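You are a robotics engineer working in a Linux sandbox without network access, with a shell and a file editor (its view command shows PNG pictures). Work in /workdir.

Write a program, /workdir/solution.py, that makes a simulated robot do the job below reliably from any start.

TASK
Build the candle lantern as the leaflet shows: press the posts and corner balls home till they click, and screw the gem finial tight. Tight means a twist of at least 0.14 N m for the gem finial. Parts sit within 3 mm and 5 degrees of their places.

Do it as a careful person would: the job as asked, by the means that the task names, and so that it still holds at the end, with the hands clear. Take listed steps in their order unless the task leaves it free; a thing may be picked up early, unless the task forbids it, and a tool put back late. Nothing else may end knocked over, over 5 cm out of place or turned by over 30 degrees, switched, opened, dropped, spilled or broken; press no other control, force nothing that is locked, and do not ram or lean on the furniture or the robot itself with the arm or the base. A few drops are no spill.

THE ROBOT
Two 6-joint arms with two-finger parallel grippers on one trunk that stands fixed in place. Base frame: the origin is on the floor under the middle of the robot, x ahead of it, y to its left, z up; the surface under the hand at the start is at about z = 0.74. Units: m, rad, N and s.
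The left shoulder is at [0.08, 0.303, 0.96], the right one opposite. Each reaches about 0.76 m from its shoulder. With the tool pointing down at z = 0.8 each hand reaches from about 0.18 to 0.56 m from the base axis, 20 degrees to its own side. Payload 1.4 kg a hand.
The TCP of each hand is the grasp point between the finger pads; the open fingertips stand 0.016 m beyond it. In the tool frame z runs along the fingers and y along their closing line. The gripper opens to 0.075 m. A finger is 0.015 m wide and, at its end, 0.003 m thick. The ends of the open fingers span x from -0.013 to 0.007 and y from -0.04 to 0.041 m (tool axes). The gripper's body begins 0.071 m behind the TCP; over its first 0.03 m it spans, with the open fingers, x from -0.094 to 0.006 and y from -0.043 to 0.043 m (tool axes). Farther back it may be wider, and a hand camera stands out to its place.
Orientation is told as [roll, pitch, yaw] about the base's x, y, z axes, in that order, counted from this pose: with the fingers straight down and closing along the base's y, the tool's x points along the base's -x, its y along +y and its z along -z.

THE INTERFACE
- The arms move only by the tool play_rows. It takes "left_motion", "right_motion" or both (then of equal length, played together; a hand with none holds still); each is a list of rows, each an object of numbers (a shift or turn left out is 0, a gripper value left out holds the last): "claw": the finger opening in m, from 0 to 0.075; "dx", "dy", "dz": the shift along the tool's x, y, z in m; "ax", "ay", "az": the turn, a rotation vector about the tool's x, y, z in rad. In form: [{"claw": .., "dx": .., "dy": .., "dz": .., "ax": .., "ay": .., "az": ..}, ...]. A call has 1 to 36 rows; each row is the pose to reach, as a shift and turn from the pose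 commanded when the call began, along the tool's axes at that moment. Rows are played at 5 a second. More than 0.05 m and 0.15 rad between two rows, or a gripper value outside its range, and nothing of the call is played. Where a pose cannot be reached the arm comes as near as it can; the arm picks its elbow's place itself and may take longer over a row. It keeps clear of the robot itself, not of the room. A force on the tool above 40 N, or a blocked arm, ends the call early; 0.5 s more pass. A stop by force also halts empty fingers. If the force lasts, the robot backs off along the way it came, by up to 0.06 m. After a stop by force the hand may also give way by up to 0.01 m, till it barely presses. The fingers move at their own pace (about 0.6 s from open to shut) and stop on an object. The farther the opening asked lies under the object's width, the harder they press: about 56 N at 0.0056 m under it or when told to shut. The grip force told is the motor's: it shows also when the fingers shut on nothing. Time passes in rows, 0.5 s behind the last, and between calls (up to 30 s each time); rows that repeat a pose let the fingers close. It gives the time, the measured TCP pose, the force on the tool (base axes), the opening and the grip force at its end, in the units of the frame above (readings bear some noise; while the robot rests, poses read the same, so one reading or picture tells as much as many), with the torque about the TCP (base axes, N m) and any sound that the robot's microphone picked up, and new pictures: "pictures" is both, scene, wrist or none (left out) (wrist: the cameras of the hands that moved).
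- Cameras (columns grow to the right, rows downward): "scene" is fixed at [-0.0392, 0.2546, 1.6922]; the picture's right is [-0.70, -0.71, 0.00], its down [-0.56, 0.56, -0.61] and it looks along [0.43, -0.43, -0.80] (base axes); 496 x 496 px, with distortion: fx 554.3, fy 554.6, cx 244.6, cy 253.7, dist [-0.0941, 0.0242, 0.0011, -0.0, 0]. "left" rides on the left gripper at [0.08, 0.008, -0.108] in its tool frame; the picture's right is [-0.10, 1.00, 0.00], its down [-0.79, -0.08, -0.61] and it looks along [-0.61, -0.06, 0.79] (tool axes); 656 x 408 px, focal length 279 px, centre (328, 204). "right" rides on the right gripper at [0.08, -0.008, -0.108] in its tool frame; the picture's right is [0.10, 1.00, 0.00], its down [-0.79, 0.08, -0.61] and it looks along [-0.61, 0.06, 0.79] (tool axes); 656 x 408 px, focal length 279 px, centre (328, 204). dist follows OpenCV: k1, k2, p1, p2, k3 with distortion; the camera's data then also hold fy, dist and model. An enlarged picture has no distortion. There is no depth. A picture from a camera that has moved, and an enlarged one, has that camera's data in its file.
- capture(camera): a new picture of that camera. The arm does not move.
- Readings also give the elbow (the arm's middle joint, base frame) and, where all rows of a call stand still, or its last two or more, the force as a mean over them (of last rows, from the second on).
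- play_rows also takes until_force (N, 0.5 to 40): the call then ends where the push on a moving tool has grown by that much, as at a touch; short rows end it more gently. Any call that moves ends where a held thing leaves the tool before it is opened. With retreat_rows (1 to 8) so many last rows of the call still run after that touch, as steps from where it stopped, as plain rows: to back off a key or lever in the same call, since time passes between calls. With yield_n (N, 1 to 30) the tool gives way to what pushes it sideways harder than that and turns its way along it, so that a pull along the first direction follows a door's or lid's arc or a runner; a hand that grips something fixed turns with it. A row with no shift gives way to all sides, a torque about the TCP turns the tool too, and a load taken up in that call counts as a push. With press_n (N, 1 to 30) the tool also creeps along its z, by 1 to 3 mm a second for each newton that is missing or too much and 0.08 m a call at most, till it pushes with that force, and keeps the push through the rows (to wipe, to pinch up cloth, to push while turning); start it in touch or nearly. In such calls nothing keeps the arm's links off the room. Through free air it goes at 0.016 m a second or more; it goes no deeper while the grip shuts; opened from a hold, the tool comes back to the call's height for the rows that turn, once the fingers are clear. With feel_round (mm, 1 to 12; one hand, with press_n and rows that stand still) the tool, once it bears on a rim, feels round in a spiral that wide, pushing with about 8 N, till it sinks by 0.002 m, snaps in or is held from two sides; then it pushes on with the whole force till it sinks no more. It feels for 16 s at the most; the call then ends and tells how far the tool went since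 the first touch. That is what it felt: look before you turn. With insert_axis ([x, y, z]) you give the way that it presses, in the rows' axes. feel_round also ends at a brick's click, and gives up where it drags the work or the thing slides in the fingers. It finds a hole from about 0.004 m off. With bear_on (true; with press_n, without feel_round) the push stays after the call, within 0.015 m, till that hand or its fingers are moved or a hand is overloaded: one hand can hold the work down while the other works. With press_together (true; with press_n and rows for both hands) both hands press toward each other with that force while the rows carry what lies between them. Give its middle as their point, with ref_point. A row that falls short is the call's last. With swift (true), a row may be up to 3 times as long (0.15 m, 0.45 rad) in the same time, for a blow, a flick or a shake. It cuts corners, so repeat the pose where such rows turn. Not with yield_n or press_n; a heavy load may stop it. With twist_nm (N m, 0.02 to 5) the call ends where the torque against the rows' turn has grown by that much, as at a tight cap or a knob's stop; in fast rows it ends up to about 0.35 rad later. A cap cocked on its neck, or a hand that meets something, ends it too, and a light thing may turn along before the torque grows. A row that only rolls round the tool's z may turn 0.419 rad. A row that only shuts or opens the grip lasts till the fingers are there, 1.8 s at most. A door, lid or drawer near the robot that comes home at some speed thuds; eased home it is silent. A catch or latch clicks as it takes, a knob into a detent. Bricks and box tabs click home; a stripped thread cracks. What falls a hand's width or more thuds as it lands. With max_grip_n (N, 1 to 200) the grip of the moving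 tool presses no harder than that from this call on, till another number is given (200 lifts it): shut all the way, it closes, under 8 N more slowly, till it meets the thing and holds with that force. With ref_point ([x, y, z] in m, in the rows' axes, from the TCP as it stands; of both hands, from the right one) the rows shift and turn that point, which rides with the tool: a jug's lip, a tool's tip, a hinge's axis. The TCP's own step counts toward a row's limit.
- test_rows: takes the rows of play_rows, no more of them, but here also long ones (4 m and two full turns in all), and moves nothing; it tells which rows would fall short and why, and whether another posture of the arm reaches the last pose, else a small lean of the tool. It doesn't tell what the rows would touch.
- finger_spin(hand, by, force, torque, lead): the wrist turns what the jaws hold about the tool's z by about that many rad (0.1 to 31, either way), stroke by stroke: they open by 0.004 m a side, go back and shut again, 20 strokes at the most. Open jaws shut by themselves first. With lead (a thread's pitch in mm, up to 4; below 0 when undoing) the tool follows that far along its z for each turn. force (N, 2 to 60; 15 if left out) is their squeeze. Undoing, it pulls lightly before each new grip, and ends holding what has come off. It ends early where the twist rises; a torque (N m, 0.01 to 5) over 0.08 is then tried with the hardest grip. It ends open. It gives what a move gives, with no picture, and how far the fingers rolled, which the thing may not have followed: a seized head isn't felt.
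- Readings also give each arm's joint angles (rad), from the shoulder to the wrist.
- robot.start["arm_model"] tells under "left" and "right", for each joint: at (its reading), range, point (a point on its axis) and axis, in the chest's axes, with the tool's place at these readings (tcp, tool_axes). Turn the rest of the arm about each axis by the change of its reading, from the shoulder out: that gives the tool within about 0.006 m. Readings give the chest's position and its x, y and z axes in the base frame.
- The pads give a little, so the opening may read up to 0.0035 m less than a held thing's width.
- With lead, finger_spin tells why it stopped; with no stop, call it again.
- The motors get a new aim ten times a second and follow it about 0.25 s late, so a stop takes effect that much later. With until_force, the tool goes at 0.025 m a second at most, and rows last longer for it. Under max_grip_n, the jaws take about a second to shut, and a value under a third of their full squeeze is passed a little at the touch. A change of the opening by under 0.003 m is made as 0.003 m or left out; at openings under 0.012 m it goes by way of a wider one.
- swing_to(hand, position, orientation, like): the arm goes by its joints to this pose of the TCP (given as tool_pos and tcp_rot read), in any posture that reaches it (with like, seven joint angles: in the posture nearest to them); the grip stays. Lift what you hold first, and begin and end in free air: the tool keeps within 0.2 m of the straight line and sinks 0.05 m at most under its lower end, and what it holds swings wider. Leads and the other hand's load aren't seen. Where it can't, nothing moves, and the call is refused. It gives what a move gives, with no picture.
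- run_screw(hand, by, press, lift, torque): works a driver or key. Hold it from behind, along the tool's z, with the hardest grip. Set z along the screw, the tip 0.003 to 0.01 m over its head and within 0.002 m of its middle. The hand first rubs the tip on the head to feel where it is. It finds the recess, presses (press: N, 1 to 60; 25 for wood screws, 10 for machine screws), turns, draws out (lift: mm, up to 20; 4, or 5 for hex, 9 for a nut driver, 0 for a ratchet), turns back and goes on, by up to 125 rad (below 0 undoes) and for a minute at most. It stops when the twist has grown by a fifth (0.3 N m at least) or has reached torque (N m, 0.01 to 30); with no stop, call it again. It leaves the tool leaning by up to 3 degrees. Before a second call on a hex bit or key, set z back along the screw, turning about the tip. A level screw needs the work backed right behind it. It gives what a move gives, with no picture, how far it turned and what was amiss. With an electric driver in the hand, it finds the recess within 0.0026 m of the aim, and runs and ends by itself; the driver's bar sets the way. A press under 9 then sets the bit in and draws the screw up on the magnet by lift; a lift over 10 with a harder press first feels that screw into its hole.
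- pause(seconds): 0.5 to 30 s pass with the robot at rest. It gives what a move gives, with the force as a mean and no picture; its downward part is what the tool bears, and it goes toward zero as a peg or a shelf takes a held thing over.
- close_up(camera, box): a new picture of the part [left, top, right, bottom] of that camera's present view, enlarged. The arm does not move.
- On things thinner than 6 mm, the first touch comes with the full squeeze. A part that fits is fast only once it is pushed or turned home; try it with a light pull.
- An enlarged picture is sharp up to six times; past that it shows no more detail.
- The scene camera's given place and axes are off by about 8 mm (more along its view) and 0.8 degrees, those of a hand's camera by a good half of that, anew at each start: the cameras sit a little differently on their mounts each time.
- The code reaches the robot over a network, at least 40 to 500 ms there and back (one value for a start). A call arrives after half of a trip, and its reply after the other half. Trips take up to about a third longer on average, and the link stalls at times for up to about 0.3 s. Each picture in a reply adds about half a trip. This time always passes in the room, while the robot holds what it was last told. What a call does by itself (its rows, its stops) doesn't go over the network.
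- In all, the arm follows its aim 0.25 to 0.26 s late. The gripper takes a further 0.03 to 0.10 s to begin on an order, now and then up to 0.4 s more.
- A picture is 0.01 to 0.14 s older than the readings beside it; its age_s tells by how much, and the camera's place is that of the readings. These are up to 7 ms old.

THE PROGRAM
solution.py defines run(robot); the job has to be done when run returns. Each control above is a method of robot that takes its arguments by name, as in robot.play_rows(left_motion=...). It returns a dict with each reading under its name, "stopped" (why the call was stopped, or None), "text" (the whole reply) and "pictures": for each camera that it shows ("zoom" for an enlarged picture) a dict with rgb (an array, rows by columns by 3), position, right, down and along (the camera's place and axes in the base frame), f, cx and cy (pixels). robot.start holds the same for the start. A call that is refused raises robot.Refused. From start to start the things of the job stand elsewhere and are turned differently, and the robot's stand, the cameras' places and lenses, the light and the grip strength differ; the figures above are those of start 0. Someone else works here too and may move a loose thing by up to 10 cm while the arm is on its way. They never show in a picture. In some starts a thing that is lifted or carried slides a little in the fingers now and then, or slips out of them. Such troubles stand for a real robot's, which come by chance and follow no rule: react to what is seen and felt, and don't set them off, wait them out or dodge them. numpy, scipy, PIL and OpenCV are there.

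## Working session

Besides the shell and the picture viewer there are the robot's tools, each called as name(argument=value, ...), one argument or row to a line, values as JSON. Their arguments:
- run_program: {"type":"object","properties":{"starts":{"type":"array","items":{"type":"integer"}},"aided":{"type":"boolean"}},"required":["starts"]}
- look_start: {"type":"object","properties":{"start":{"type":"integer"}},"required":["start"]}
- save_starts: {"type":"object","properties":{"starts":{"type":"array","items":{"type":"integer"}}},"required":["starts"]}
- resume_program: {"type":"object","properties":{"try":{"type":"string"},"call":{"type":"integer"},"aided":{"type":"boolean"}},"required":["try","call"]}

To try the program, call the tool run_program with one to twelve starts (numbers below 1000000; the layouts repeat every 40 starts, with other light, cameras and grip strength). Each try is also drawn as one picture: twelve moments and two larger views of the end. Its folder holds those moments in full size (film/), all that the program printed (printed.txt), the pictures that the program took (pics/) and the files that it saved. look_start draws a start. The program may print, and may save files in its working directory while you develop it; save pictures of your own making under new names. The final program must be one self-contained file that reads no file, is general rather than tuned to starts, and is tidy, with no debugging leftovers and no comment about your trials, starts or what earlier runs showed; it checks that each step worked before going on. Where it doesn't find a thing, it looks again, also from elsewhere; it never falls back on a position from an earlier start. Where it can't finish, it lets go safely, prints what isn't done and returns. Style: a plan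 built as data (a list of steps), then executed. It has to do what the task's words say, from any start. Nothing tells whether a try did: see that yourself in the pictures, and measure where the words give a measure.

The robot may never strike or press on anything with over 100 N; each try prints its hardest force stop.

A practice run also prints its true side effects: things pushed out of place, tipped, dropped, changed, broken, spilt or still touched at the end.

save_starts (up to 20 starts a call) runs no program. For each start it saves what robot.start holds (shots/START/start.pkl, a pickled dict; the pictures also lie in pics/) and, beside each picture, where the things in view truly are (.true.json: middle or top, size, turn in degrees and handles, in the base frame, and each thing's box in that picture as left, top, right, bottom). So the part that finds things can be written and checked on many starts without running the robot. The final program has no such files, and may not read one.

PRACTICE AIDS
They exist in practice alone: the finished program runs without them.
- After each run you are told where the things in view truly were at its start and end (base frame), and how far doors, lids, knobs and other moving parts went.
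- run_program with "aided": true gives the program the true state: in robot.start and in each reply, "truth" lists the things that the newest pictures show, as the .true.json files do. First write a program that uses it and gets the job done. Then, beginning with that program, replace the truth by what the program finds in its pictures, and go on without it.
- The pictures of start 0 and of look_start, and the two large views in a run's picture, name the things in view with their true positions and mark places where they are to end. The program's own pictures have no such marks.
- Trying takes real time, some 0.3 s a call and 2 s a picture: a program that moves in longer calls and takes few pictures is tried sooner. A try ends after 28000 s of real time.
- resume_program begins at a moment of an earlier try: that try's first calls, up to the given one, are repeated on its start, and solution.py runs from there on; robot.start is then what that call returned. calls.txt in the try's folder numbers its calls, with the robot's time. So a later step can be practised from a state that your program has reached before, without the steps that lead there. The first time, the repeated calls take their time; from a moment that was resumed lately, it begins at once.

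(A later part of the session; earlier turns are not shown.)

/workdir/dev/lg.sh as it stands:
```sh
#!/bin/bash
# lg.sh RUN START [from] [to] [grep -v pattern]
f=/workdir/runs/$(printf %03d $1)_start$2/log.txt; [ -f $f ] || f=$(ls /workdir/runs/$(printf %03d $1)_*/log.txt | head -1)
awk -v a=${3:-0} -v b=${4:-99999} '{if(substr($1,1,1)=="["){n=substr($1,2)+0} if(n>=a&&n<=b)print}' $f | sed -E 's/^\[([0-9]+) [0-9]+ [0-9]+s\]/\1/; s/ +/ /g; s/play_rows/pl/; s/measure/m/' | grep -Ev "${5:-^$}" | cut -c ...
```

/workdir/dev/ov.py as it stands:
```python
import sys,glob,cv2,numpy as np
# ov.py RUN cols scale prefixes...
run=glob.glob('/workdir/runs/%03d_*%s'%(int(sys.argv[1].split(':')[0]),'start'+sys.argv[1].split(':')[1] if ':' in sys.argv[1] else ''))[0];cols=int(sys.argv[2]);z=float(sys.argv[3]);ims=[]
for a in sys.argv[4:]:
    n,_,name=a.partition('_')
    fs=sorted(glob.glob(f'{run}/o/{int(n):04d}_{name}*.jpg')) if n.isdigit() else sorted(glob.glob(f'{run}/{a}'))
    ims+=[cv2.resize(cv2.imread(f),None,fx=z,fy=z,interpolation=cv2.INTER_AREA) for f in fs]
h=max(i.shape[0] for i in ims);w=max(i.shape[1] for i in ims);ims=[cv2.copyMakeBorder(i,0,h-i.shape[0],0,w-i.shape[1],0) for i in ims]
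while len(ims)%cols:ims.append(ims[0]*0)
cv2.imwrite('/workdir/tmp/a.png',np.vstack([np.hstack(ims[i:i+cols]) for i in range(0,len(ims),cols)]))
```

View /workdir/runs/024_start6/film.png

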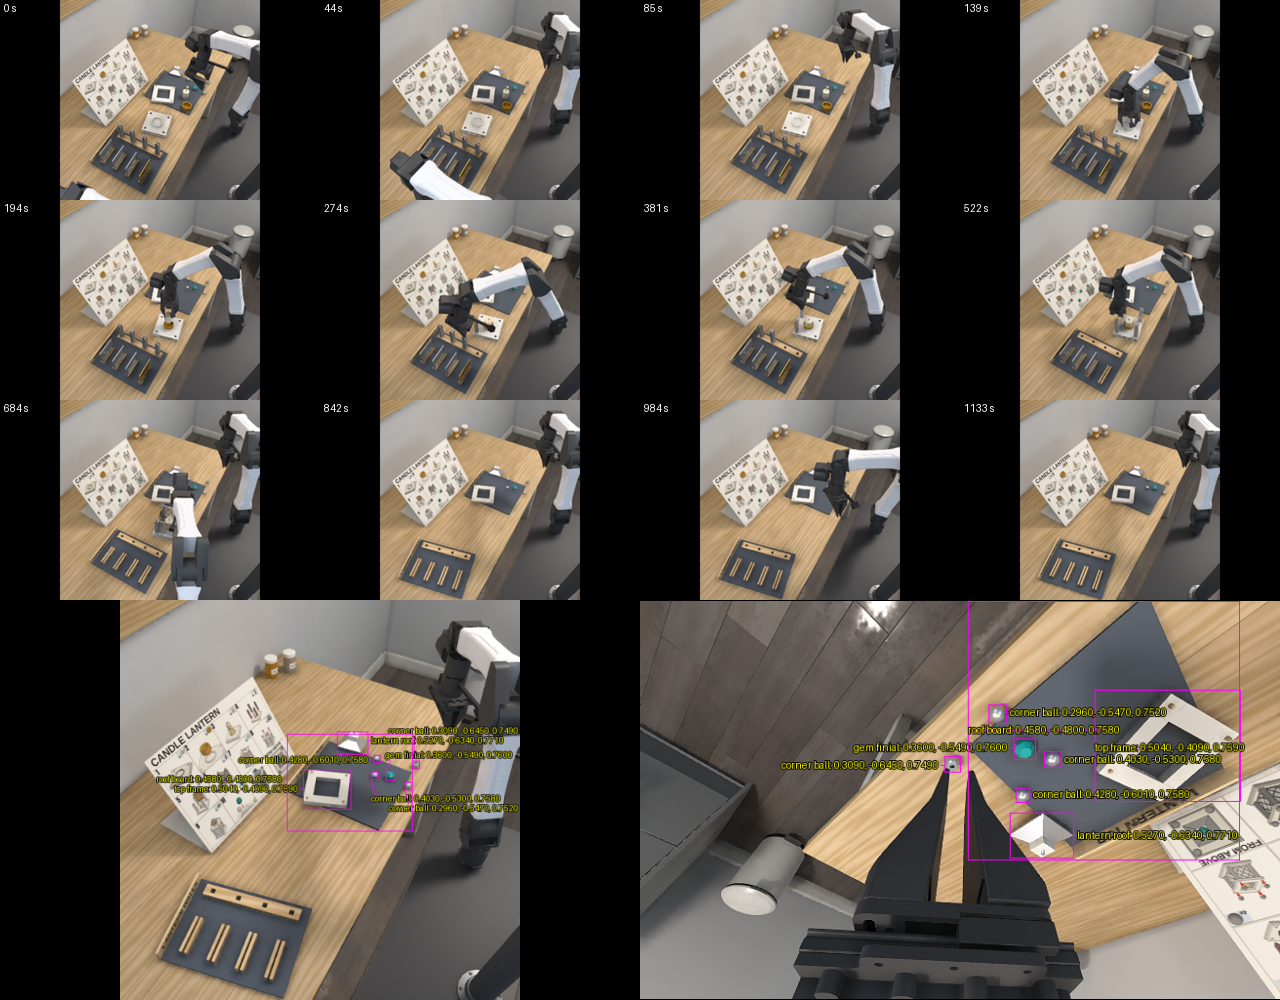

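```bash
cd /workdir; W=140 dev/lg.sh 24 6 505 562 'test_rows|None sup' | head -80
```

```text
506 m r pane 2 True sup 0.84 seen 0.32 surp 0 moved [-0.2 -0.9 -0.4 0.2 0.1 0.1] z2.3
506 SEATED True [ 0.01 -0.39 -0.19 0.19 0.06 0.15]
506 CHECKPOINT front lattice pane
507 pl r 12 [ 126.91 -222.42 -199.83 16.45 32.24 62.39] F[-4. 4. -3.] T[-0.04 -0.05 0.01] w10.2 
508 FETCH pane 3 left cost 6.4 tilt 48 [ 5.13 -0. 89.27]
509 pl l 22 [ 98.46 -499.42 126.79 55.42 -18.17 130.52] F[ 4. -0. 2.] T[-0.01 0.05 0.04] w17.0 
510 m l rack True sup 0.47 seen 0.59 surp 19 moved [ 0.4 -6.3 -2.4 -0.1 1.3 -0.5] z1.5
511 m l pane 3 False sup 0.35 seen 0.77 surp -1 moved [ 0. -0. 0. -0. 0. 0.] z2.4
512 m l left True sup 0.87 seen 1.00 surp 0 moved [-0. 0.3 0.1 0. -0. -0. ] z2.7
513 pl l 2 [ 3.61 -3.58 14.85 1.76 0.25 -0.39] F[1. 1. 1.] T[0. 0.02 0.01] w17.0 
513 TROUBLE front lattice pane : the pane 3 is not where it should be
515 pl l 24 [ -62.54 -214.2 -39.81 -52.75 19.91 -143.45] F[ 3. -1. -0.] T[-0.07 -0.03 -0.07] w17.0 
516 m l rack True sup 0.61 seen 0.84 surp 11 moved [ 6.5 -0.1 1.5 0.3 -0.4 0.2] z1.0
517 m l pane 3 False sup 0.54 seen 0.77 surp -1 moved [ 0. -0. 0. -0. 0. -0.] z3.7
518 examine pane 3 sup 0.38 seen 0.81 col 0.38 [0.25 0.69 0.74] tilt 99/90
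519 examine pane 3 sup 0.46 seen 1.00 col 0.92 [0.18 0.69 0.74] tilt 91/90
521 pl l 26 [-106.06 9.64 -33.39 -43.7 -0.21 165.76] F[-5. 4. -2.] T[-0.08 -0.03 0.05] w17.0 
522 m l rack True sup 0.46 seen 0.61 surp 5 moved [-0.3 0.2 1.2 -0.4 0.1 0.1] z1.0
523 m l pane 3 True sup 0.66 seen 0.75 surp 4 moved [-0.1 -2.8 -1.3 0. -2.3 -0.2] z3.8
524 FETCH pane 3 left cost 8.8 tilt 48 [ 5.13 -0. 89.27]
525 pl l 12 [-55.15 186.55 74.63 -6.9 -67.73 -21.14] F[-7. -0. 0.] T[ 0.12 0.03 -0.02] w17.0 
526 m l rack True sup 0.45 seen 0.59 surp 3 moved [ 1.1 -0.5 -0.5 0.1 0. -0.1] z1.4
527 m l pane 3 True sup 0.71 seen 0.72 surp 8 moved [-1.2 1.1 -0.3 -0.1 0.2 0.4] z2.3
528 m l left True sup 0.84 seen 1.00 surp 0 moved [-0. 0. -0. 0.1 0. -0. ] z2.7
529 pl l 2 [ 2.05 3.73 13.09 -0.65 -0.41 -0.46] F[ 1. -0. 1.] T[ 0.01 0.02 -0.05] w17.0 
530 pl l 1 [-1.07 -2.82 1.13 0.55 0.02 -0.29] F[8. 1. 0.] T[ 0.02 0.04 -0.02] w17.0 
531 m l pane 3 True sup 0.68 seen 0.68 surp 2 moved [-1.3 -0.7 0.2 -0. 0.1 -0.1] z2.1
532 m l left True sup 0.85 seen 1.00 surp 0 moved [ 0. 0. 0. 0. 0. -0.] z2.7
533 pl l 7 [ 0.29 2.79 55.32 -0.21 0.19 0.4 ] F[ 9. -0. 0.] T[-0.03 0.05 -0.05] w17.0 
534 pl l 1 [ 4.66 0.09 1.74 -0.06 0.88 -0.43] F[0. 0. 1.] T[-0.02 0.03 -0.01] w17.0 
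535 pl l 2 [0. 0. 0. 0. 0. 0.] F[-1. -0. -0.] T[-0.02 0.01 0. ] w1.9 
536 pl l 6 [-26.16 -0.98 -23.44 -0.07 0.06 0.17] F[-2. 0. -1.] T[-0.04 -0.04 -0.02] w1.9 
537 m l pane 3 True sup 0.68 seen 0.52 surp 0 moved [ 0.1 1.2 -0.4 0.3 -0.1 -0. ] z1.7
538 m l pane 3 True sup 0.71 seen 0.50 surp 1 moved [-0. 1.4 -0.3 0.4 0. -0.1] z1.7
538 PLACE costs [ 2.38 1000001.7 ]
540 pl l 16 [-262.05 -227.29 152.34 -8.85 0.71 -6.98] F[ 1. -2. 1.] T[ 0.06 0.05 -0.02] w1.9 
541 m l pane 3 True sup 0.67 seen 0.52 surp 9 moved [ 0.2 -4.2 2.1 -2.7 -0.2 -0.2] z1.7
544 m l post 4 True sup 0.81 seen 0.28 surp 3 moved [ 0.2 1.1 1.3 -0.1 0. 1. ] z4.5
544 ALIGN [ 1.09 -4.92 24.73 -2.81 -0.94 -1.18]
545 pl l 4 [11.28 -0.17 9.74 -0.49 2.93 -1.12] F[-3. 4. -2.] T[-0.06 -0.05 -0.04] w1.9 
546 m l pane 3 True sup 0.62 seen 0.61 surp 0 moved [-0.1 0.4 0.3 0.1 0. -0.1] z1.7
549 m l post 4 True sup 0.79 seen 0.33 surp 1 moved [ 0.1 0.3 0.5 -0. -0.1 0.2] z3.8
549 ALIGN [-0.5 -0.55 7.89 0.16 0.14 0.01]
550 pl l 4 [11.83 0.1 11.82 0.1 -0.29 -0.06] F[ 6. -9. 4.] T[ 0.1 -0.01 -0.02] w1.9 
551 pl l 13 [-2.37 0.06 -0.04 -0.15 -0.08 -0.05] F[-1. 2. -4.] T[-0.09 -0.03 -0.04] w1.9 
551 DOWN [ 1.12 -2.09 84.14 0.45 0. 0.05]
552 pl l 5 [22.39 0.65 21.36 0.18 0.11 0.06] F[ 1. -4. 0.] T[ 0.04 -0.01 -0.04] w1.9 
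553 pl l 5 [14.5 0.56 15.51 0.01 0.02 0.01] F[ 1. -1. 2.] T[ 0.07 0.01 -0.05] w1.9 
554 pl l 5 [10.95 0.45 11.73 0.01 0.02 0. ] F[2. 1. 2.] T[ 0.09 0.1 -0.08] w1.9 
555 pl l 5 [11. 0.47 11.8 0.01 0.02 -0. ] F[ 2. -2. 1.] T[ 0.11 0.13 -0.09] w1.9 
556 pl l 4 [6.4 0.27 6.87 0. 0.01 0. ] F[ 0. -1. 2.] T[ 0.08 0.03 -0.04] w1.9 
557 pl l 13 [-5.36 -0.04 -1.88 -0.13 -0.35 0.03] F[ 3. -3. 0.] T[-0.16 -0.02 -0.02] w1.9 
557 DOWN [ 1.37 -4.25 4.34 -0.39 -0.24 0.18]
559 IN [ 0.58 -4.27 4.51 -0.46 -0.05 0.08]
560 pl l 19 [-76.17 -3.32 -84.23 0.12 0.27 -0.02] F[ 4. -7. 1.] T[ 0.05 0. -0.06] w1.9 
560 TROUBLE front lattice pane : the pane 3 does not go home
561 m l pane 3 True sup 0.64 seen 0.61 surp 0 moved [ 0.2 -0.9 0.3 -1. -0.3 -0.1] z1.7
561 PLACE costs [ 4.4 1000001.46]
```

```bash
cd /workdir; W=140 dev/lg.sh 24 6 668 693 'test_rows|None sup' | head -50; ls -la --time-style=full-iso runs/024_start*/printed.txt | cut -c30-
```

```text
670 m l post 4 True sup 0.82 seen 0.29 surp 1 moved [-1.2 -0.4 -0. 0. 0. -0.1] z3.6
670 ALIGN [ 0.93 0.38 9.74 -0.79 -0.04 0.22]
671 pl l 1 [-1.1 -2.04 0.92 0.2 0.75 0.15] F[-4. 5. -2.] T[-0.07 -0.05 -0.03] w1.9 
672 m l pane 3 True sup 0.64 seen 0.55 surp 0 moved [-0.1 0.4 -0. 0.2 0. -0.1] z1.6
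675 m l post 4 True sup 0.82 seen 0.35 surp 0 moved [-0.6 0.2 -0.2 0.1 0. -0. ] z3.5
675 ALIGN [-0.76 -0.03 8.7 0.42 0.27 -0.06]
676 pl l 4 [11.04 0.25 13.64 0.05 -0.6 0.01] F[-3. 6. -1.] T[-0.03 0.01 0.1 ] w2.2 
677 pl l 13 [-3.92 -1.48 -0.94 -0.01 -0.15 -0.27] F[ 0. -1. -1.] T[-0.07 -0.05 0.02] w1.9 
677 DOWN [-1.35 -2.99 83.41 0.39 0.47 0.42]
678 pl l 5 [22.78 3.05 23.69 -0.02 0.13 0.24] F[-0. -2. 5.] T[0.03 0.02 0.07] w1.9 
679 pl l 5 [ 6.11 0.57 7.76 -0.02 -0.01 -0.02] F[ 1. -0. 4.] T[-0.02 0.01 0.08] w1.9 
680 pl l 5 [ 2.86 0.22 3.62 -0.01 -0. -0. ] F[0. 0. 5.] T[-0.05 -0.08 0.1 ] w1.9 
681 pl l 5 [ 2.14 0.15 2.72 -0. -0. -0. ] F[-1. 2. 5.] T[-0.02 0. 0.14] w1.9 
682 pl l 13 [-13.97 -1.65 -15.12 -0.07 -1.27 -0.37] F[-3. 4. -0.] T[-0.16 -0.11 0.11] w1.9 
682 DOWN [-0.44 -4.34 63.96 -1.43 0.04 0.45]
683 m l pane 3 True sup 0.67 seen 0.44 surp 9 moved [ 0.2 0.7 0. 0.1 -0.2 0.1] z1.6
684 IN [-1.18 -4.07 64.67 -1.47 -0.02 0.54]
685 pl l 9 [-33.92 -0.76 -42.23 0.3 1.21 0.3 ] F[-2. 3. -6.] T[-0.12 0.17 0.03] w1.9 
685 TROUBLE front lattice pane : the pane 3 does not go home
686 m l pane 3 False sup 0.40 seen 0.69 surp -1 moved [ 0. 0. 0. -0. 0. 0.] z1.6
687 m l pane 3 False sup 0.21 seen 0.50 surp -1 moved [ 0. -0. 0. -0. -0. 0.] z1.6
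687 TROUBLE front lattice pane : the pane 3 is not where it should be
690 pl l 28 [ 557.99 58.42 -464.79 -35.02 14.62 -126.22] F[ 5. 5. -2.] T[ 0.1 -0.43 0.15] w2.2 
690 TROUBLE front lattice pane : the left arm did not arrive (None)
692 pl l 4 [ 26.85 17.96 -45.05 -8.12 4.28 -0.17] F[ 1. 1. -6.] T[ 0.2 -0.48 0.07] w2.2 
692 TROUBLE front lattice pane : the left arm did not arrive (None)
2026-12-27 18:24:55.599829855 +0000 runs/024_start0/printed.txt
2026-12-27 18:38:49.455792408 +0000 runs/024_start2/printed.txt
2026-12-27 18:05:11.587883028 +0000 runs/024_start4/printed.txt
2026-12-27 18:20:55.823840623 +0000 runs/024_start5/printed.txt
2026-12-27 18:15:04.435856404 +0000 runs/024_start6/printed.txt
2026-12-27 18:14:18.251858478 +0000 runs/024_start7/printed.txt
```

```bash
cd /workdir; python dev/ov.py 24:6 3 0.65 531_pane 537 541 546 561 672 683 686 687
```

```text
(no output)
```

View /workdir/tmp/a.png

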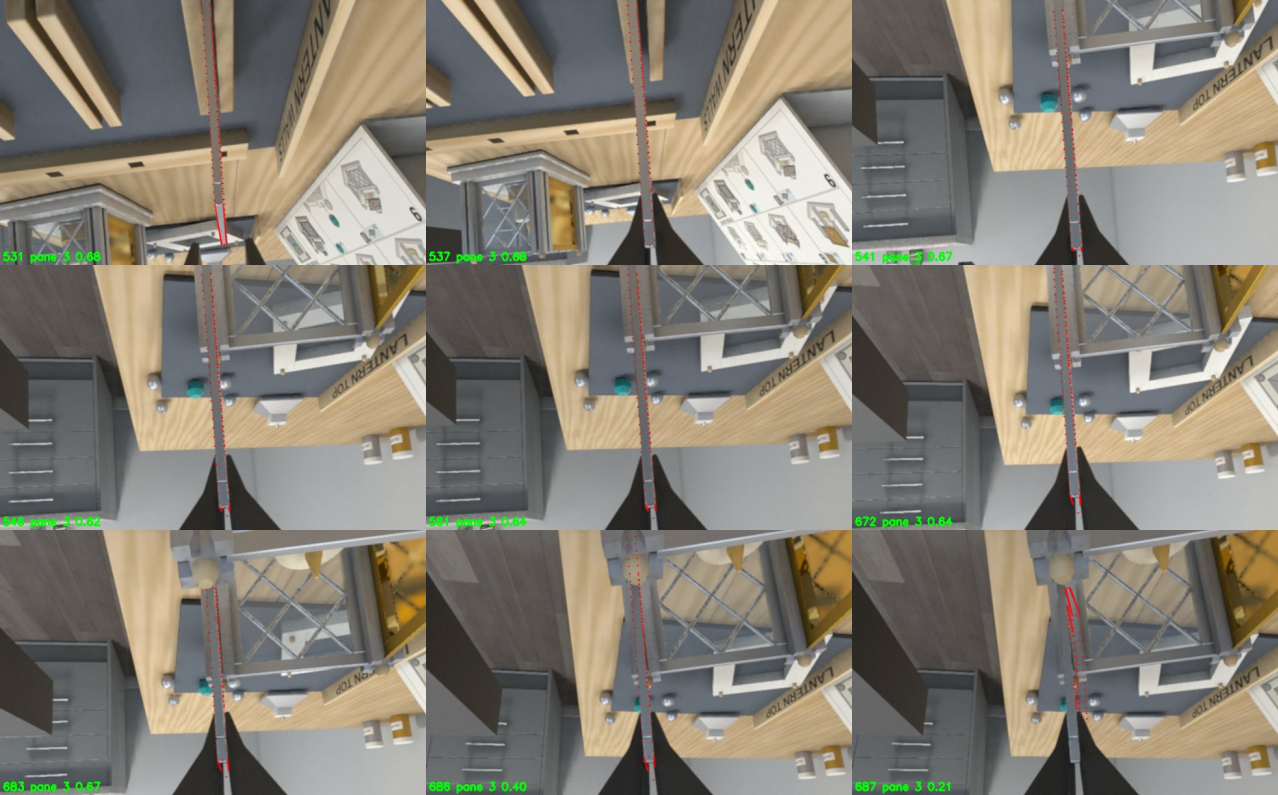

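```bash
cd /workdir; W=135 dev/lg.sh 24 0 872 918 'test_rows|None sup|m . (left|right)' | head -60
```

```text
872 pl r 13 [-0.36 -0.55 1.2 -0. -0.18 -0.17] F[-2. -1. 0.] T[ 0.05 -0.02 0.02] w21.5 {'heard': 'snap'}
872 PUSHED 20 [-0.81 -0.57 -0.17 -0.24 -0.54 0.38] snap
873 m r ball 3 True sup 0.81 seen 0.64 surp 0 moved [-0. 0.1 0.1 -0. -0. -0. ] z4.5
874 m r frame True sup 0.90 seen 0.41 surp 0 moved [-0.1 0.2 -0. -0. 0. 0.1] z2.1
874 IN [ 0.03 -0.52 -0.3 -0.19 -0.52 0.41]
875 pl r 2 [0. 0. 0. 0. 0. 0.] F[-1. -0. 1.] T[-0.01 -0.03 0.01] w30.4 
876 pl r 5 [ 1.16 -0.03 -36.27 -0.51 0.13 -0.12] F[-0. -0. -3.] T[ 0.02 -0.07 -0.06] w30.4 
877 m r frame True sup 0.92 seen 0.53 surp 0 moved [ 0.2 0.4 0.2 0. -0. 0.1] z2.2
878 m r ball 3 True sup 0.70 seen 0.93 surp 0 moved [ 0.2 -0.2 -0. 0. 0. -0. ] z4.5
878 SEATED True [ 0.11 -0.11 0.04 0. 0. 0. ]
878 CHECKPOINT far right ball
879 FETCH ball 4 right cost 1.8 tilt 2 [-0.97 -0.26 11.5 ]
880 pl r 18 [-356.74 -223.94 126.39 0.72 1.03 -92.19] F[1. 0. 2.] T[0.04 0.04 0. ] w36.5 
881 m r ball 4 True sup 0.85 seen 0.93 surp 2 moved [-2.1 0.2 1.1 -1. 4. -0.1] z4.5
883 pl r 3 [ 5.75 1.05 16.29 -0.34 4.9 0.1 ] F[-2. 0. 0.] T[ 0.04 -0.05 0.03] w36.5 
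884 pl r 1 [-2.16 -3.22 -0.32 0.63 0.06 0.14] F[-2. 1. 0.] T[ 0.03 -0.02 0.02] w36.5 
885 pl r 1 [-1.09 -0.3 -0.13 0.07 0.06 0.02] F[-6. 3. 2.] T[ 0.02 -0.09 0.02] w36.5 
886 m r ball 4 True sup 0.83 seen 0.94 surp 3 moved [ 0.6 1.1 0.5 -6.5 17. -1.9] z4.5
888 pl r 3 [-0.1 1.03 19.32 -0.23 -4.33 -0.08] F[ 5. -3. 1.] T[-0.05 0.07 -0.04] w36.2 
889 pl r 1 [ 2.22 0.63 3.11 -0.47 -0.44 -0. ] F[3. 0. 5.] T[-0.12 -0.08 0.03] w36.2 
890 pl r 1 [ 1.71 1.58 2.75 -0.53 0.36 0.14] F[1. 0. 7.] T[-0.1 -0.08 0.01] w36.2 
891 pl r 1 [ 1.82 0.48 2.73 -0.35 0.47 -0.03] F[2. 1. 6.] T[-0.08 -0.07 0.05] w36.2 
892 pl r 2 [0. 0. 0. 0. 0. 0.] F[1. 1. 7.] T[-0.06 -0.05 0.01] w0.0 {'heard': 'thud, thud, thud'}
893 pl r 2 [0. 0. 0. 0. 0. 0.] F[2. 2. 9.] T[-0.18 -0.22 0.12] w35.7 {'heard': 'thud'}
894 pl r 3 [ 0.62 4.69 -35.6 -0.86 0.22 0.18] F[ 0. 1. -0.] T[-0.01 -0.01 -0.04] w36.0 
894 TROUBLE far right ball : the fingers did not get hold of the ball 4
895 FETCH ball 2 right cost 2.2 tilt 2 [-2.38 2.38 11.04]
896 pl r 11 [-129.26 -84.26 -26.28 -0.62 -3.04 60.15] F[-2. 3. 1.] T[-0.05 0. 0.04] w36.0 
897 m r ball 2 True sup 0.92 seen 0.94 surp 13 moved [-0.1 2.2 4.5 4.4 5.9 0.9] z4.5
899 pl r 2 [ 2.17 5.11 13.63 -0.19 0.11 0.27] F[-1. 0. 1.] T[0.03 0.1 0.02] w36.0 
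900 pl r 1 [ 2.34 -0.96 3.88 0.13 0.36 -0.23] F[ 2. -1. 1.] T[0.03 0.04 0. ] w36.0 
901 pl r 1 [-0.86 -0.81 -0.05 0.02 -0.15 -0.28] F[-4. 2. 0.] T[-0.01 0.01 -0.02] w36.0 
902 pl r 1 [-0.89 -0.82 -0.03 0.02 -0.26 -0.05] F[ 1. -1. -1.] T[ 0. -0.03 0. ] w36.0 
903 m r ball 2 True sup 0.92 seen 0.89 surp 3 moved [-0.4 -0.5 1.5 0.8 0.8 -1.4] z4.5
905 pl r 3 [-0.57 -0.58 16.84 0.05 1.06 1.23] F[-8. 8. 1.] T[0. 0.02 0.01] w36.0 
906 pl r 1 [-0.08 -0.03 1.51 -0.02 0.29 0.48] F[-3. 2. 1.] T[-0.04 0.02 0.06] w36.0 
907 pl r 2 [0. 0. 0. 0. 0. 0.] F[-2. 2. -0.] T[-0.03 0.02 0.08] w21.7 
908 pl r 6 [ 2.1 1.44 -34.51 -0.08 0.18 0.35] F[-1. 0. -1.] T[-0.05 -0.01 0.05] w21.7 
909 m r ball 2 True sup 0.64 seen 0.66 surp 0 moved [ 0.1 -0.1 0.8 0.3 1.7 0.3] z4.5
910 m r ball 2 True sup 0.66 seen 0.63 surp 0 moved [-0. 0. 0.1 -0.3 2.6 0.8] z4.5
910 PLACE costs [1.91 1.91 1.91]
912 pl r 24 [ 468.34 325.01 -214.71 -65.01 36.64 -15.79] F[ 2. -1. -1.] T[-0.01 -0.01 -0.02] w21.7 
913 m r ball 2 True sup 0.78 seen 0.64 surp 0 moved [-0. -0.1 0. 0.9 0.3 -1.4] z4.5
914 pl l 24 [ 351.13 -425.7 -77.29 75.87 -51.27 112.41] F[-0. 2. 1.] T[ 0.07 0.06 -0.06] w30.2 
915 m l ball 2 True sup 0.81 seen 0.68 surp 4 moved [ -3.9 1.3 -3.6 121.2 39.6 124.3] z4.5
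915 TROUBLE far right ball : the hole of the ball 2 does not show
916 m r ball 2 True sup 0.80 seen 0.62 surp 0 moved [ 0. 0. -0. 38. 25.3 118.2] z4.5
916 PLACE costs [ 3.16 3.29 1000000.81]
918 pl l 23 [ 229.86 7.07 -505.94 -76.26 51.34 -112.09] F[-3. -5. -4.] T[ 0.01 -0.08 -0.08] w30.2 
```

```bash
cd /workdir; W=135 dev/lg.sh 24 2 1378 1429 'None sup|m . (left|right)' | head -60
```

```text
1378 pl r 5 [ -0.13 -1.85 -38.02 -0.02 0.14 -0.03] F[-1. -1. -4.] T[ 0.04 -0.01 -0.05] w34.3 
1380 m r frame True sup 0.93 seen 0.84 surp 1 moved [ 1.4 0.3 0.2 0.1 -0. -0. ] z1.7
1380 SEATED True [ 0.65 0.08 -0.06 0.1 0.04 0. ]
1380 CHECKPOINT far left ball
1381 FETCH ball 1 right cost 2.1 tilt 8 [-0.5 0.87 11.5 ]
1382 pl r 27 [365.27 34.62 110.17 -8.93 2.66 166.9 ] F[-0. 1. 1.] T[0.04 0.04 0.03] w37.2 
1383 m r ball 1 True sup 0.84 seen 0.93 surp 1 moved [-0.4 1.2 0.4 0.2 0.3 -0.2] z4.5
1385 pl r 3 [-0.35 -0.54 17.46 0.35 0.63 0.67] F[ 0. -0. 0.] T[-0.03 0.04 0.02] w37.2 
1386 pl r 1 [ 2.6 -0.49 0.32 0.32 0.32 -0.12] F[-3. 1. 0.] T[-0.03 -0.04 0.06] w37.2 
1387 m r ball 1 True sup 0.82 seen 0.93 surp 1 moved [-0.2 1. 0.3 0.2 0.2 -0.1] z4.5
1389 pl r 3 [ 0.77 0.21 20.16 -0. -0.08 -0.43] F[-4. 2. 2.] T[-0.05 -0.01 -0.07] w37.2 
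1390 pl r 1 [ 1.14 0.72 0.14 0.03 0.01 -0.18] F[ 2. -1. -1.] T[-0.02 0.02 -0.04] w37.2 
1391 pl r 2 [0. 0. 0. 0. 0. 0.] F[-3. -0. -0.] T[ 0. -0.02 -0.01] w21.3 
1392 pl r 6 [ 5.06 0.43 -34.78 0.11 0.18 -0.23] F[-1. 0. -2.] T[ 0. -0.01 0.05] w21.3 
1393 m r ball 1 True sup 0.73 seen 0.64 surp 1 moved [-0.5 0.8 0.2 4.9 3.8 0.1] z4.5
1394 m r ball 1 True sup 0.73 seen 0.69 surp 1 moved [-0.1 0.1 0.2 -1. 5.1 -0.5] z4.5
1394 PLACE costs [1.48 1.78 1.79]
1396 pl r 27 [ 495.13 166.63 -197.7 -109.17 -44.09 -130.21] F[ 3. 2. -0.] T[ 0.04 0. -0.02] w21.3 
1397 m r ball 1 True sup 0.88 seen 0.69 surp 1 moved [ 0.1 -0.2 -0.2 -2.9 0.1 1.1] z4.5
1398 pl l 25 [ 338.87 -298.04 -53.41 57.72 -70.04 130.36] F[3. 1. 1.] T[-0.02 0.04 -0.03] w30.2 
1399 m l ball 1 True sup 0.94 seen 0.52 surp 0 moved [ 0.5 -0.6 1. -158.4 -14.2 -53.6] z4.5
1399 TROUBLE far left ball : the hole of the ball 1 does not show
1400 m r ball 1 True sup 0.82 seen 0.60 surp 0 moved [ 0. -0.1 -0. -132.3 -11.3 -63.8] z4.5
1400 PLACE costs [1000000.82 1000000.82 1000000.82]
1402 pl l 25 [ 266.12 10.62 -365.92 -57.86 69.87 -129.81] F[-2. -4. -2.] T[ 0.01 -0.02 0.01] w30.2 
1403 pl r 8 [ -20.55 4.8 -172.37 7. 32.57 -21.76] F[ 0. 3. -3.] T[-0.02 -0.03 -0.03] w21.3 
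1404 m r ball 1 True sup 0.91 seen 0.62 surp 0 moved [-0. 0.2 -0. -0. -0. -0.1] z4.5
1405 pl l 26 [ 443.2 -417.01 -50.14 97.82 -7.77 66.4 ] F[ 4. -4. 0.] T[0.11 0.05 0.03] w36.1 
1406 m l ball 1 True sup 0.73 seen 0.65 surp 13 moved [ -5.2 -2.5 3.7 -19.9 -5.1 -17.7] z4.5
1408 pl l 3 [ 4.48 -11.99 16.98 1.45 0.54 0.56] F[-1. 3. -1.] T[ 0. -0.02 -0.07] w36.1 
1409 pl l 1 [-2.79 3.22 2.23 -0.36 -0.31 0.22] F[0. 2. 3.] T[ 0.12 0.14 -0.08] w36.1 
1410 pl l 1 [-1.31 1.5 -0.71 -0.24 -0.15 -0.08] F[-2. 2. 0.] T[0.01 0.01 0.06] w36.1 
1411 m l ball 1 True sup 0.64 seen 0.75 surp 3 moved [ 0.7 0.7 0.3 1.3 4. -2.2] z4.5
1413 pl l 3 [-1.07 1.37 19.96 0.27 3. -3.98] F[-3. 2. -1.] T[-0.11 -0.05 0.03] w36.1 
1414 pl l 1 [ 1.03 -1.02 -0.23 0.36 0.44 -0.44] F[-2. 2. -0.] T[-0.05 -0.07 0.03] w36.1 
1415 pl l 2 [0. 0. 0. 0. 0. 0.] F[-0. 2. -0.] T[ 0.05 -0.12 0.01] w24.4 
1416 pl r 2 [0. 0. 0. 0. 0. 0.] F[ 0. -0. -1.] T[ 0. -0.09 0.07] w36.4 {'heard': 'thud'}
1417 pl r 5 [ 2.07 3.33 -34.55 -0.63 0.52 0.16] F[ 0. 10. -3.] T[-0.13 0.36 0.03] w36.4 
1418 m r ball 1 False sup 0.19 seen 0.68 surp -1 moved [0. 0. 0. 0. 0. 0.] z4.5
1419 m l ball 1 False sup 0.25 seen 0.77 surp -1 moved [ 0. 0. 0. -0. 0. -0.] z4.5
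1420 m l ball 1 False sup 0.26 seen 0.77 surp -1 moved [ 0. 0. 0. 0. -0. 0.] z4.5
1421 m l ball 1 False sup 0.24 seen 0.77 surp -1 moved [ 0. -0. 0. -0. -0. -0.] z4.5
1422 m l ball 1 False sup 0.24 seen 0.78 surp -1 moved [-0. -0. 0. -0. 0. -0.] z4.5
1422 PLACE costs [1000017.12 1000017.12 1000017.12]
1424 pl r 26 [ 209.85 104.19 -337.01 71.13 66.64 140.1 ] F[-2. 3. -2.] T[ 0.01 -0.04 0.02] w36.4 
1424 TROUBLE far left ball : the right arm did not arrive (None)
1425 m l ball 1 False sup 0.08 seen 0.71 surp -1 moved [-0. -0. 0. 0. 0. 0.] z4.5
1426 m l ball 1 False sup 0.10 seen 0.72 surp -1 moved [ 0. -0. 0. 0. 0. 0.] z4.5
1426 PLACE costs [1000017.12 1000017.12 1000017.12]
1428 pl l 5 [-58.99 37.47 -72.83 3.86 -13.17 3.97] F[-0. -2. 1.] T[0.02 0.03 0.07] w0.0 
1428 TROUBLE far left ball : the ball 1 is not where it should be
```

```bash
cd /workdir; python dev/ov.py 24:0 3 0.65 881 886 897 903 909 913 915 916; cp tmp/a.png tmp/b.png; python dev/ov.py 24:2 3 0.65 1383 1393 1397 1399 1406 1411
```

```text
(no output)
```

View /workdir/tmp/b.png

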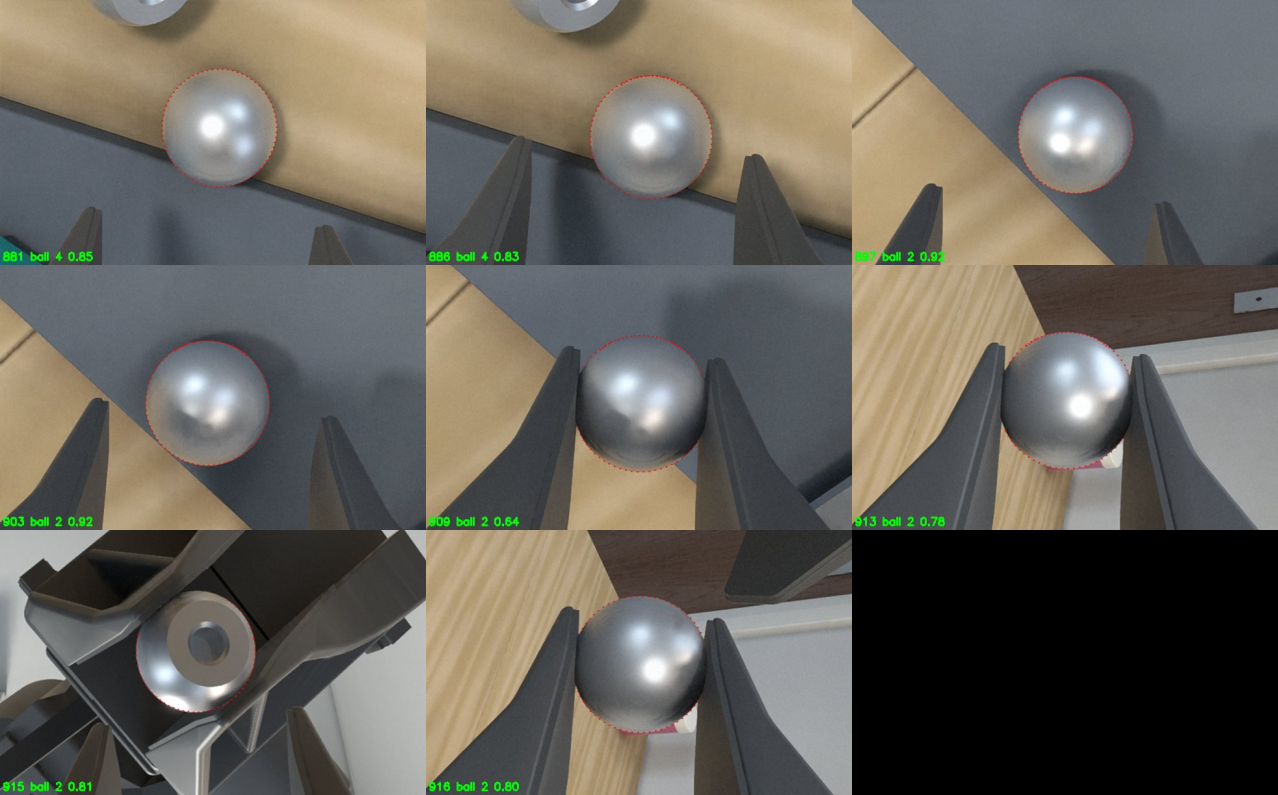

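View /workdir/tmp/a.png

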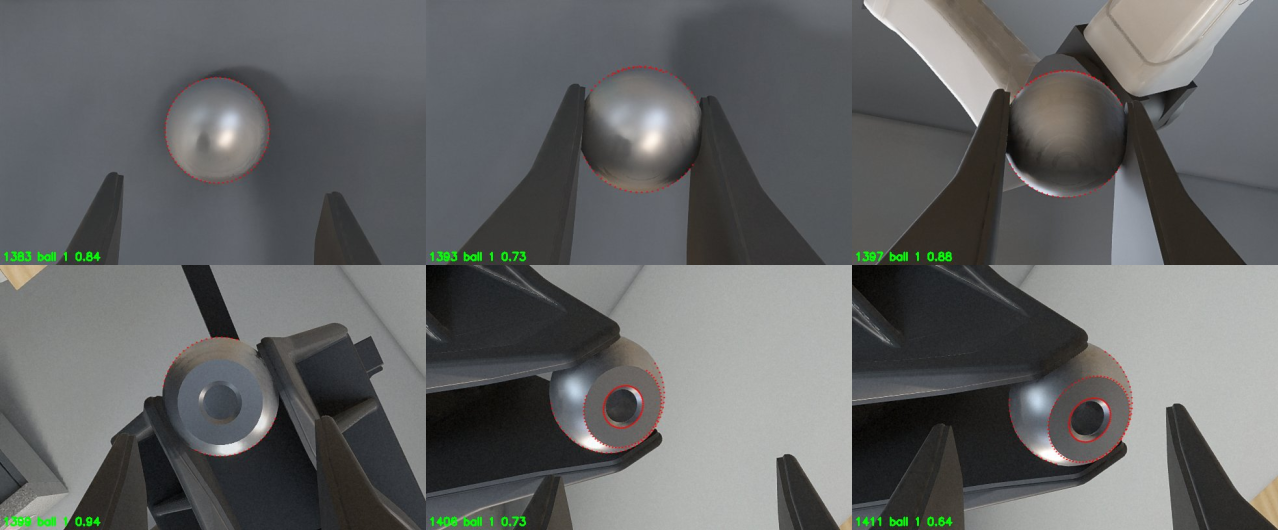

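```bash
cd /workdir; W=135 dev/lg.sh 24 7 856 884 'None sup|m . (left|right)' | head -36; echo; W=200 dev/lg.sh 24 7 945 972 'None sup|m . (left|right)' | head -40
```

```text
856 m r ball 4 True sup 0.74 seen 0.68 surp 1 moved [-0.1 0.2 -0.3 -0.6 -0.2 0.3] z4.5
857 m r frame True sup 0.91 seen 0.49 surp 0 moved [ 0.3 0.1 0.3 -0. -0.1 -0. ] z2.3
857 ALIGN [-0.16 0.97 18.14 -0.64 0.02 0.16]
858 pl r 2 [ 1.84 0.37 9.06 0.23 -0.72 0.42] F[1. 0. 2.] T[-0.05 0.01 -0.03] w21.4 
859 pl r 1 [-0.88 -0.25 0.01 -0.02 -0.38 0.14] F[-1. 1. 0.] T[-0.03 0.03 0. ] w21.4 
860 pl r 1 [-0.44 -0.87 -0.01 -0.02 -0.14 -0.03] F[-2. 1. 0.] T[-0.07 0.02 0.01] w21.4 
861 pl r 1 [-0.61 -0.91 0.01 0.14 -0.03 -0.14] F[-8. 1. 0.] T[-0.07 -0.04 -0.04] w21.4 
862 m r ball 4 True sup 0.84 seen 0.68 surp 0 moved [-0. 0.1 -0.1 -0.6 -0.2 0.3] z4.5
863 m r frame True sup 0.92 seen 0.45 surp 0 moved [-0.1 -0.4 -0.1 -0. 0. -0.1] z2.3
863 ALIGN [ 1.07 -0.02 9.14 -0.41 -0.14 0.29]
864 pl r 1 [-0.11 1.12 3.96 0.03 -0.52 0.26] F[6. 2. 2.] T[-0.05 0.03 -0.05] w21.4 
865 pl r 1 [-0.4 1.49 0.01 -0.26 -0.12 0.2 ] F[-3. -0. 0.] T[-0.01 0.01 0.02] w21.4 
866 m r ball 4 True sup 0.82 seen 0.68 surp 0 moved [-0. 0.1 -0.1 -0.7 -0.2 0.3] z4.5
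867 m r frame True sup 0.92 seen 0.45 surp 0 moved [-0.1 0.1 0.1 0. 0. -0. ] z2.2
867 ALIGN [-0.8 0.51 4.89 -0.6 -0.05 0.22]
868 pl r 3 [ 1.08 -0.33 13.83 0.16 -0.63 0.17] F[5. 1. 2.] T[-0.06 0.1 -0.01] w21.4 
869 pl r 13 [-0.56 0. -3.54 0.22 0.18 -0.01] F[ 0. 0. -0.] T[ 0. -0.01 0. ] w21.4 
869 DOWN [-0.28 0.72 1.93 0. -0.25 0.17]
870 pl r 13 [-0.74 0.79 2.24 -0.22 -0.27 -0.17] F[-3. 0. -0.] T[-0.03 -0.05 0. ] w21.4 
870 PUSHED 12 [-0.38 0.63 1.75 0.13 -0.27 0.17] 
871 pl r 13 [-0.19 0.57 1.22 -0.1 -0.22 0. ] F[-5. -1. -0.] T[-0.03 -0.02 0.02] w21.4 {'heard': 'snap'}
871 PUSHED 20 [-0.27 1.33 -0.33 0.13 -0.27 0.17] snap
872 m r ball 4 True sup 0.76 seen 0.57 surp 0 moved [-0. 0. -0. -0. -0. 0.] z4.5
873 m r frame True sup 0.91 seen 0.39 surp 1 moved [-0.1 -0.2 0.1 0. 0. -0.1] z2.2
873 IN [-0.1 0.11 0.12 0.12 -0.48 0.19]
874 pl r 2 [0. 0. 0. 0. 0. 0.] F[-1. 0. -0.] T[-0.03 -0.1 0.01] w30.4 
875 pl r 5 [ -0.1 -0.12 -35.85 0.54 0.27 -0.02] F[ 0. 1. -0.] T[-0.02 -0.03 0. ] w30.4 
876 m r frame True sup 0.90 seen 0.54 surp 0 moved [-0.1 0.2 0.2 0. -0. -0.1] z2.3
877 m r ball 4 True sup 0.73 seen 0.93 surp 1 moved [-0. 0.5 -0.1 -0. 0. 0.1] z4.5
877 SEATED True [0.02 0.25 0.07 0. 0. 0. ]
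877 CHECKPOINT near left ball
878 FETCH ball 1 right cost 1.9 tilt 4 [-1.68 -2.92 11.04]
879 pl r 11 [217.95 161.86 113.31 -2. 4.52 48.04] F[0. 1. 2.] T[0.08 0.04 0.01] w36.3 
880 m r ball 1 False sup 0.01 seen 0.94 surp -1 moved [-0. 0. 0. -0. 0. -0.] z4.5
882 pl r 1 [ 3.14 2.69 5.91 -0.85 0.6 0.22] F[-2. 1. 1.] T[0.04 0. 0.01] w36.3 
882 TROUBLE near left ball : the ball 1 is not where it should be

946 pl r 36 [ 510.63 193.64 -192.84 -105.37 -86.96 -158.17] F[1. 0. 4.] T[-0.12 0.07 0.02] w20.8 
947 m r ball 2 True sup 0.68 seen 0.76 surp 0 moved [ 0. -0.1 -0. 0. -0. 0.1] z4.5
948 pl l 17 [ 293.24 -256.88 70.57 -15.24 69.5 -54.98] F[ 4. 4. -2.] T[ 0.08 0.02 -0.09] w36.0 
949 m l ball 2 True sup 0.78 seen 0.47 surp 7 moved [ 6.4 -1.9 1. -0.2 -0.6 -0.2] z4.5
951 pl l 3 [ 5.78 -4.18 16.22 -0.09 -0.28 0.77] F[ 2. 3. -1.] T[ 0.06 0.04 -0.03] w36.0 
952 m l ball 2 True sup 0.75 seen 0.46 surp 1 moved [ 0.1 -0.4 -0.1 -0.1 -0.1 -0.1] z4.5
954 pl l 3 [-0.97 -1.55 22.52 0.37 -0.2 0.36] F[ 3. 8. -2.] T[-0.11 0.01 -0.09] w35.7 
955 pl l 1 [ 1.88 4.79 2.9 -1.07 0.4 0.63] F[ 3. 2. -2.] T[ 0.12 0. -0.05] w36.0 
956 pl l 1 [-0.26 -1.34 -3.19 0.65 0.13 -0.79] F[ 2. 1. -1.] T[ 0.06 -0.03 -0.04] w36.0 
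957 pl l 1 [-0.93 -1.91 -2.08 0.13 -0. -0.21] F[-3. -2. 1.] T[0.03 0.03 0. ] w36.0 
958 pl l 2 [0. 0. 0. 0. 0. 0.] F[-2. 0. -1.] T[ 0.02 -0.1 -0.1 ] w23.2 
959 pl r 2 [0. 0. 0. 0. 0. 0.] F[-0. -4. -0.] T[0.23 0.08 0.24] w36.0 {'heard': 'thud'}
960 pl r 5 [ 3.87 9.71 -37.35 -1.6 0.47 1.17] F[ 6. 20. -5.] T[-0.38 0.55 0.29] w36.3 
961 m r ball 2 False sup 0.22 seen 0.68 surp -1 moved [ 0. 0. 0. -0. 0. 0.] z4.5
962 m l ball 2 False sup 0.30 seen 0.36 surp -1 moved [ 0. 0. 0. 0. 0. -0.] z4.5
963 m l ball 2 False sup 0.19 seen 0.42 surp -1 moved [ 0. -0. 0. -0. -0. -0.] z4.5
964 m l ball 2 False sup 0.17 seen 0.69 surp -1 moved [-0. -0. 0. 0. 0. -0.] z4.5
965 m l ball 2 False sup 0.18 seen 0.47 surp -1 moved [-0. 0. 0. 0. -0. -0.] z4.5
965 PLACE costs [4.54 4.71 4.71]
967 pl r 31 [ 69.24 97.98 -588.57 75.96 86.96 156.5 ] F[-0. -2. 0.] T[0.02 0. 0.14] w35.7 {'stopped': 'stopped in row 8 (right hand): the force on the tool passed its limit at 46 N (the readings are f
967 TEXT stops so far: 1, the hardest at 46 N | stopped in row 8 (right hand): the force on the tool passed its limit at 46 N (the readings are from after the stop) (hand on the other arm); the comman
967 TROUBLE near right ball : the right arm did not arrive (stopped in row 8 (right hand): the force on the tool passed its limit at 46 N (the readings are from after the stop) (hand on the other arm)
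969 m l ball 2 False sup 0.14 seen 0.42 surp -1 moved [ 0. -0. 0. 0. 0. 0.] z4.5
969 PLACE costs [4.54 4.71 4.71]
971 pl r 29 [ 75.3 182.71 -553.92 84.36 65.84 153.18] F[-1. -0. 1.] T[0.12 0.29 0.02] w36.0 {'stopped': 'stopped in row 7 (right hand): the force on the tool passed its limit at 44 N (the readings are
971 TEXT stops so far: 2, the hardest at 46 N | stopped in row 7 (right hand): the force on the tool passed its limit at 44 N (the readings are from after the stop) (hand on the other arm); the comman
971 TROUBLE near right ball : the right arm did not arrive (stopped in row 7 (right hand): the force on the tool passed its limit at 44 N (the readings are from after the stop) (hand on the other arm)
972 m l ball 2 False sup 0.11 seen 0.21 surp -1 moved [0. 0. 0. 0. 0. 0.] z4.5
```

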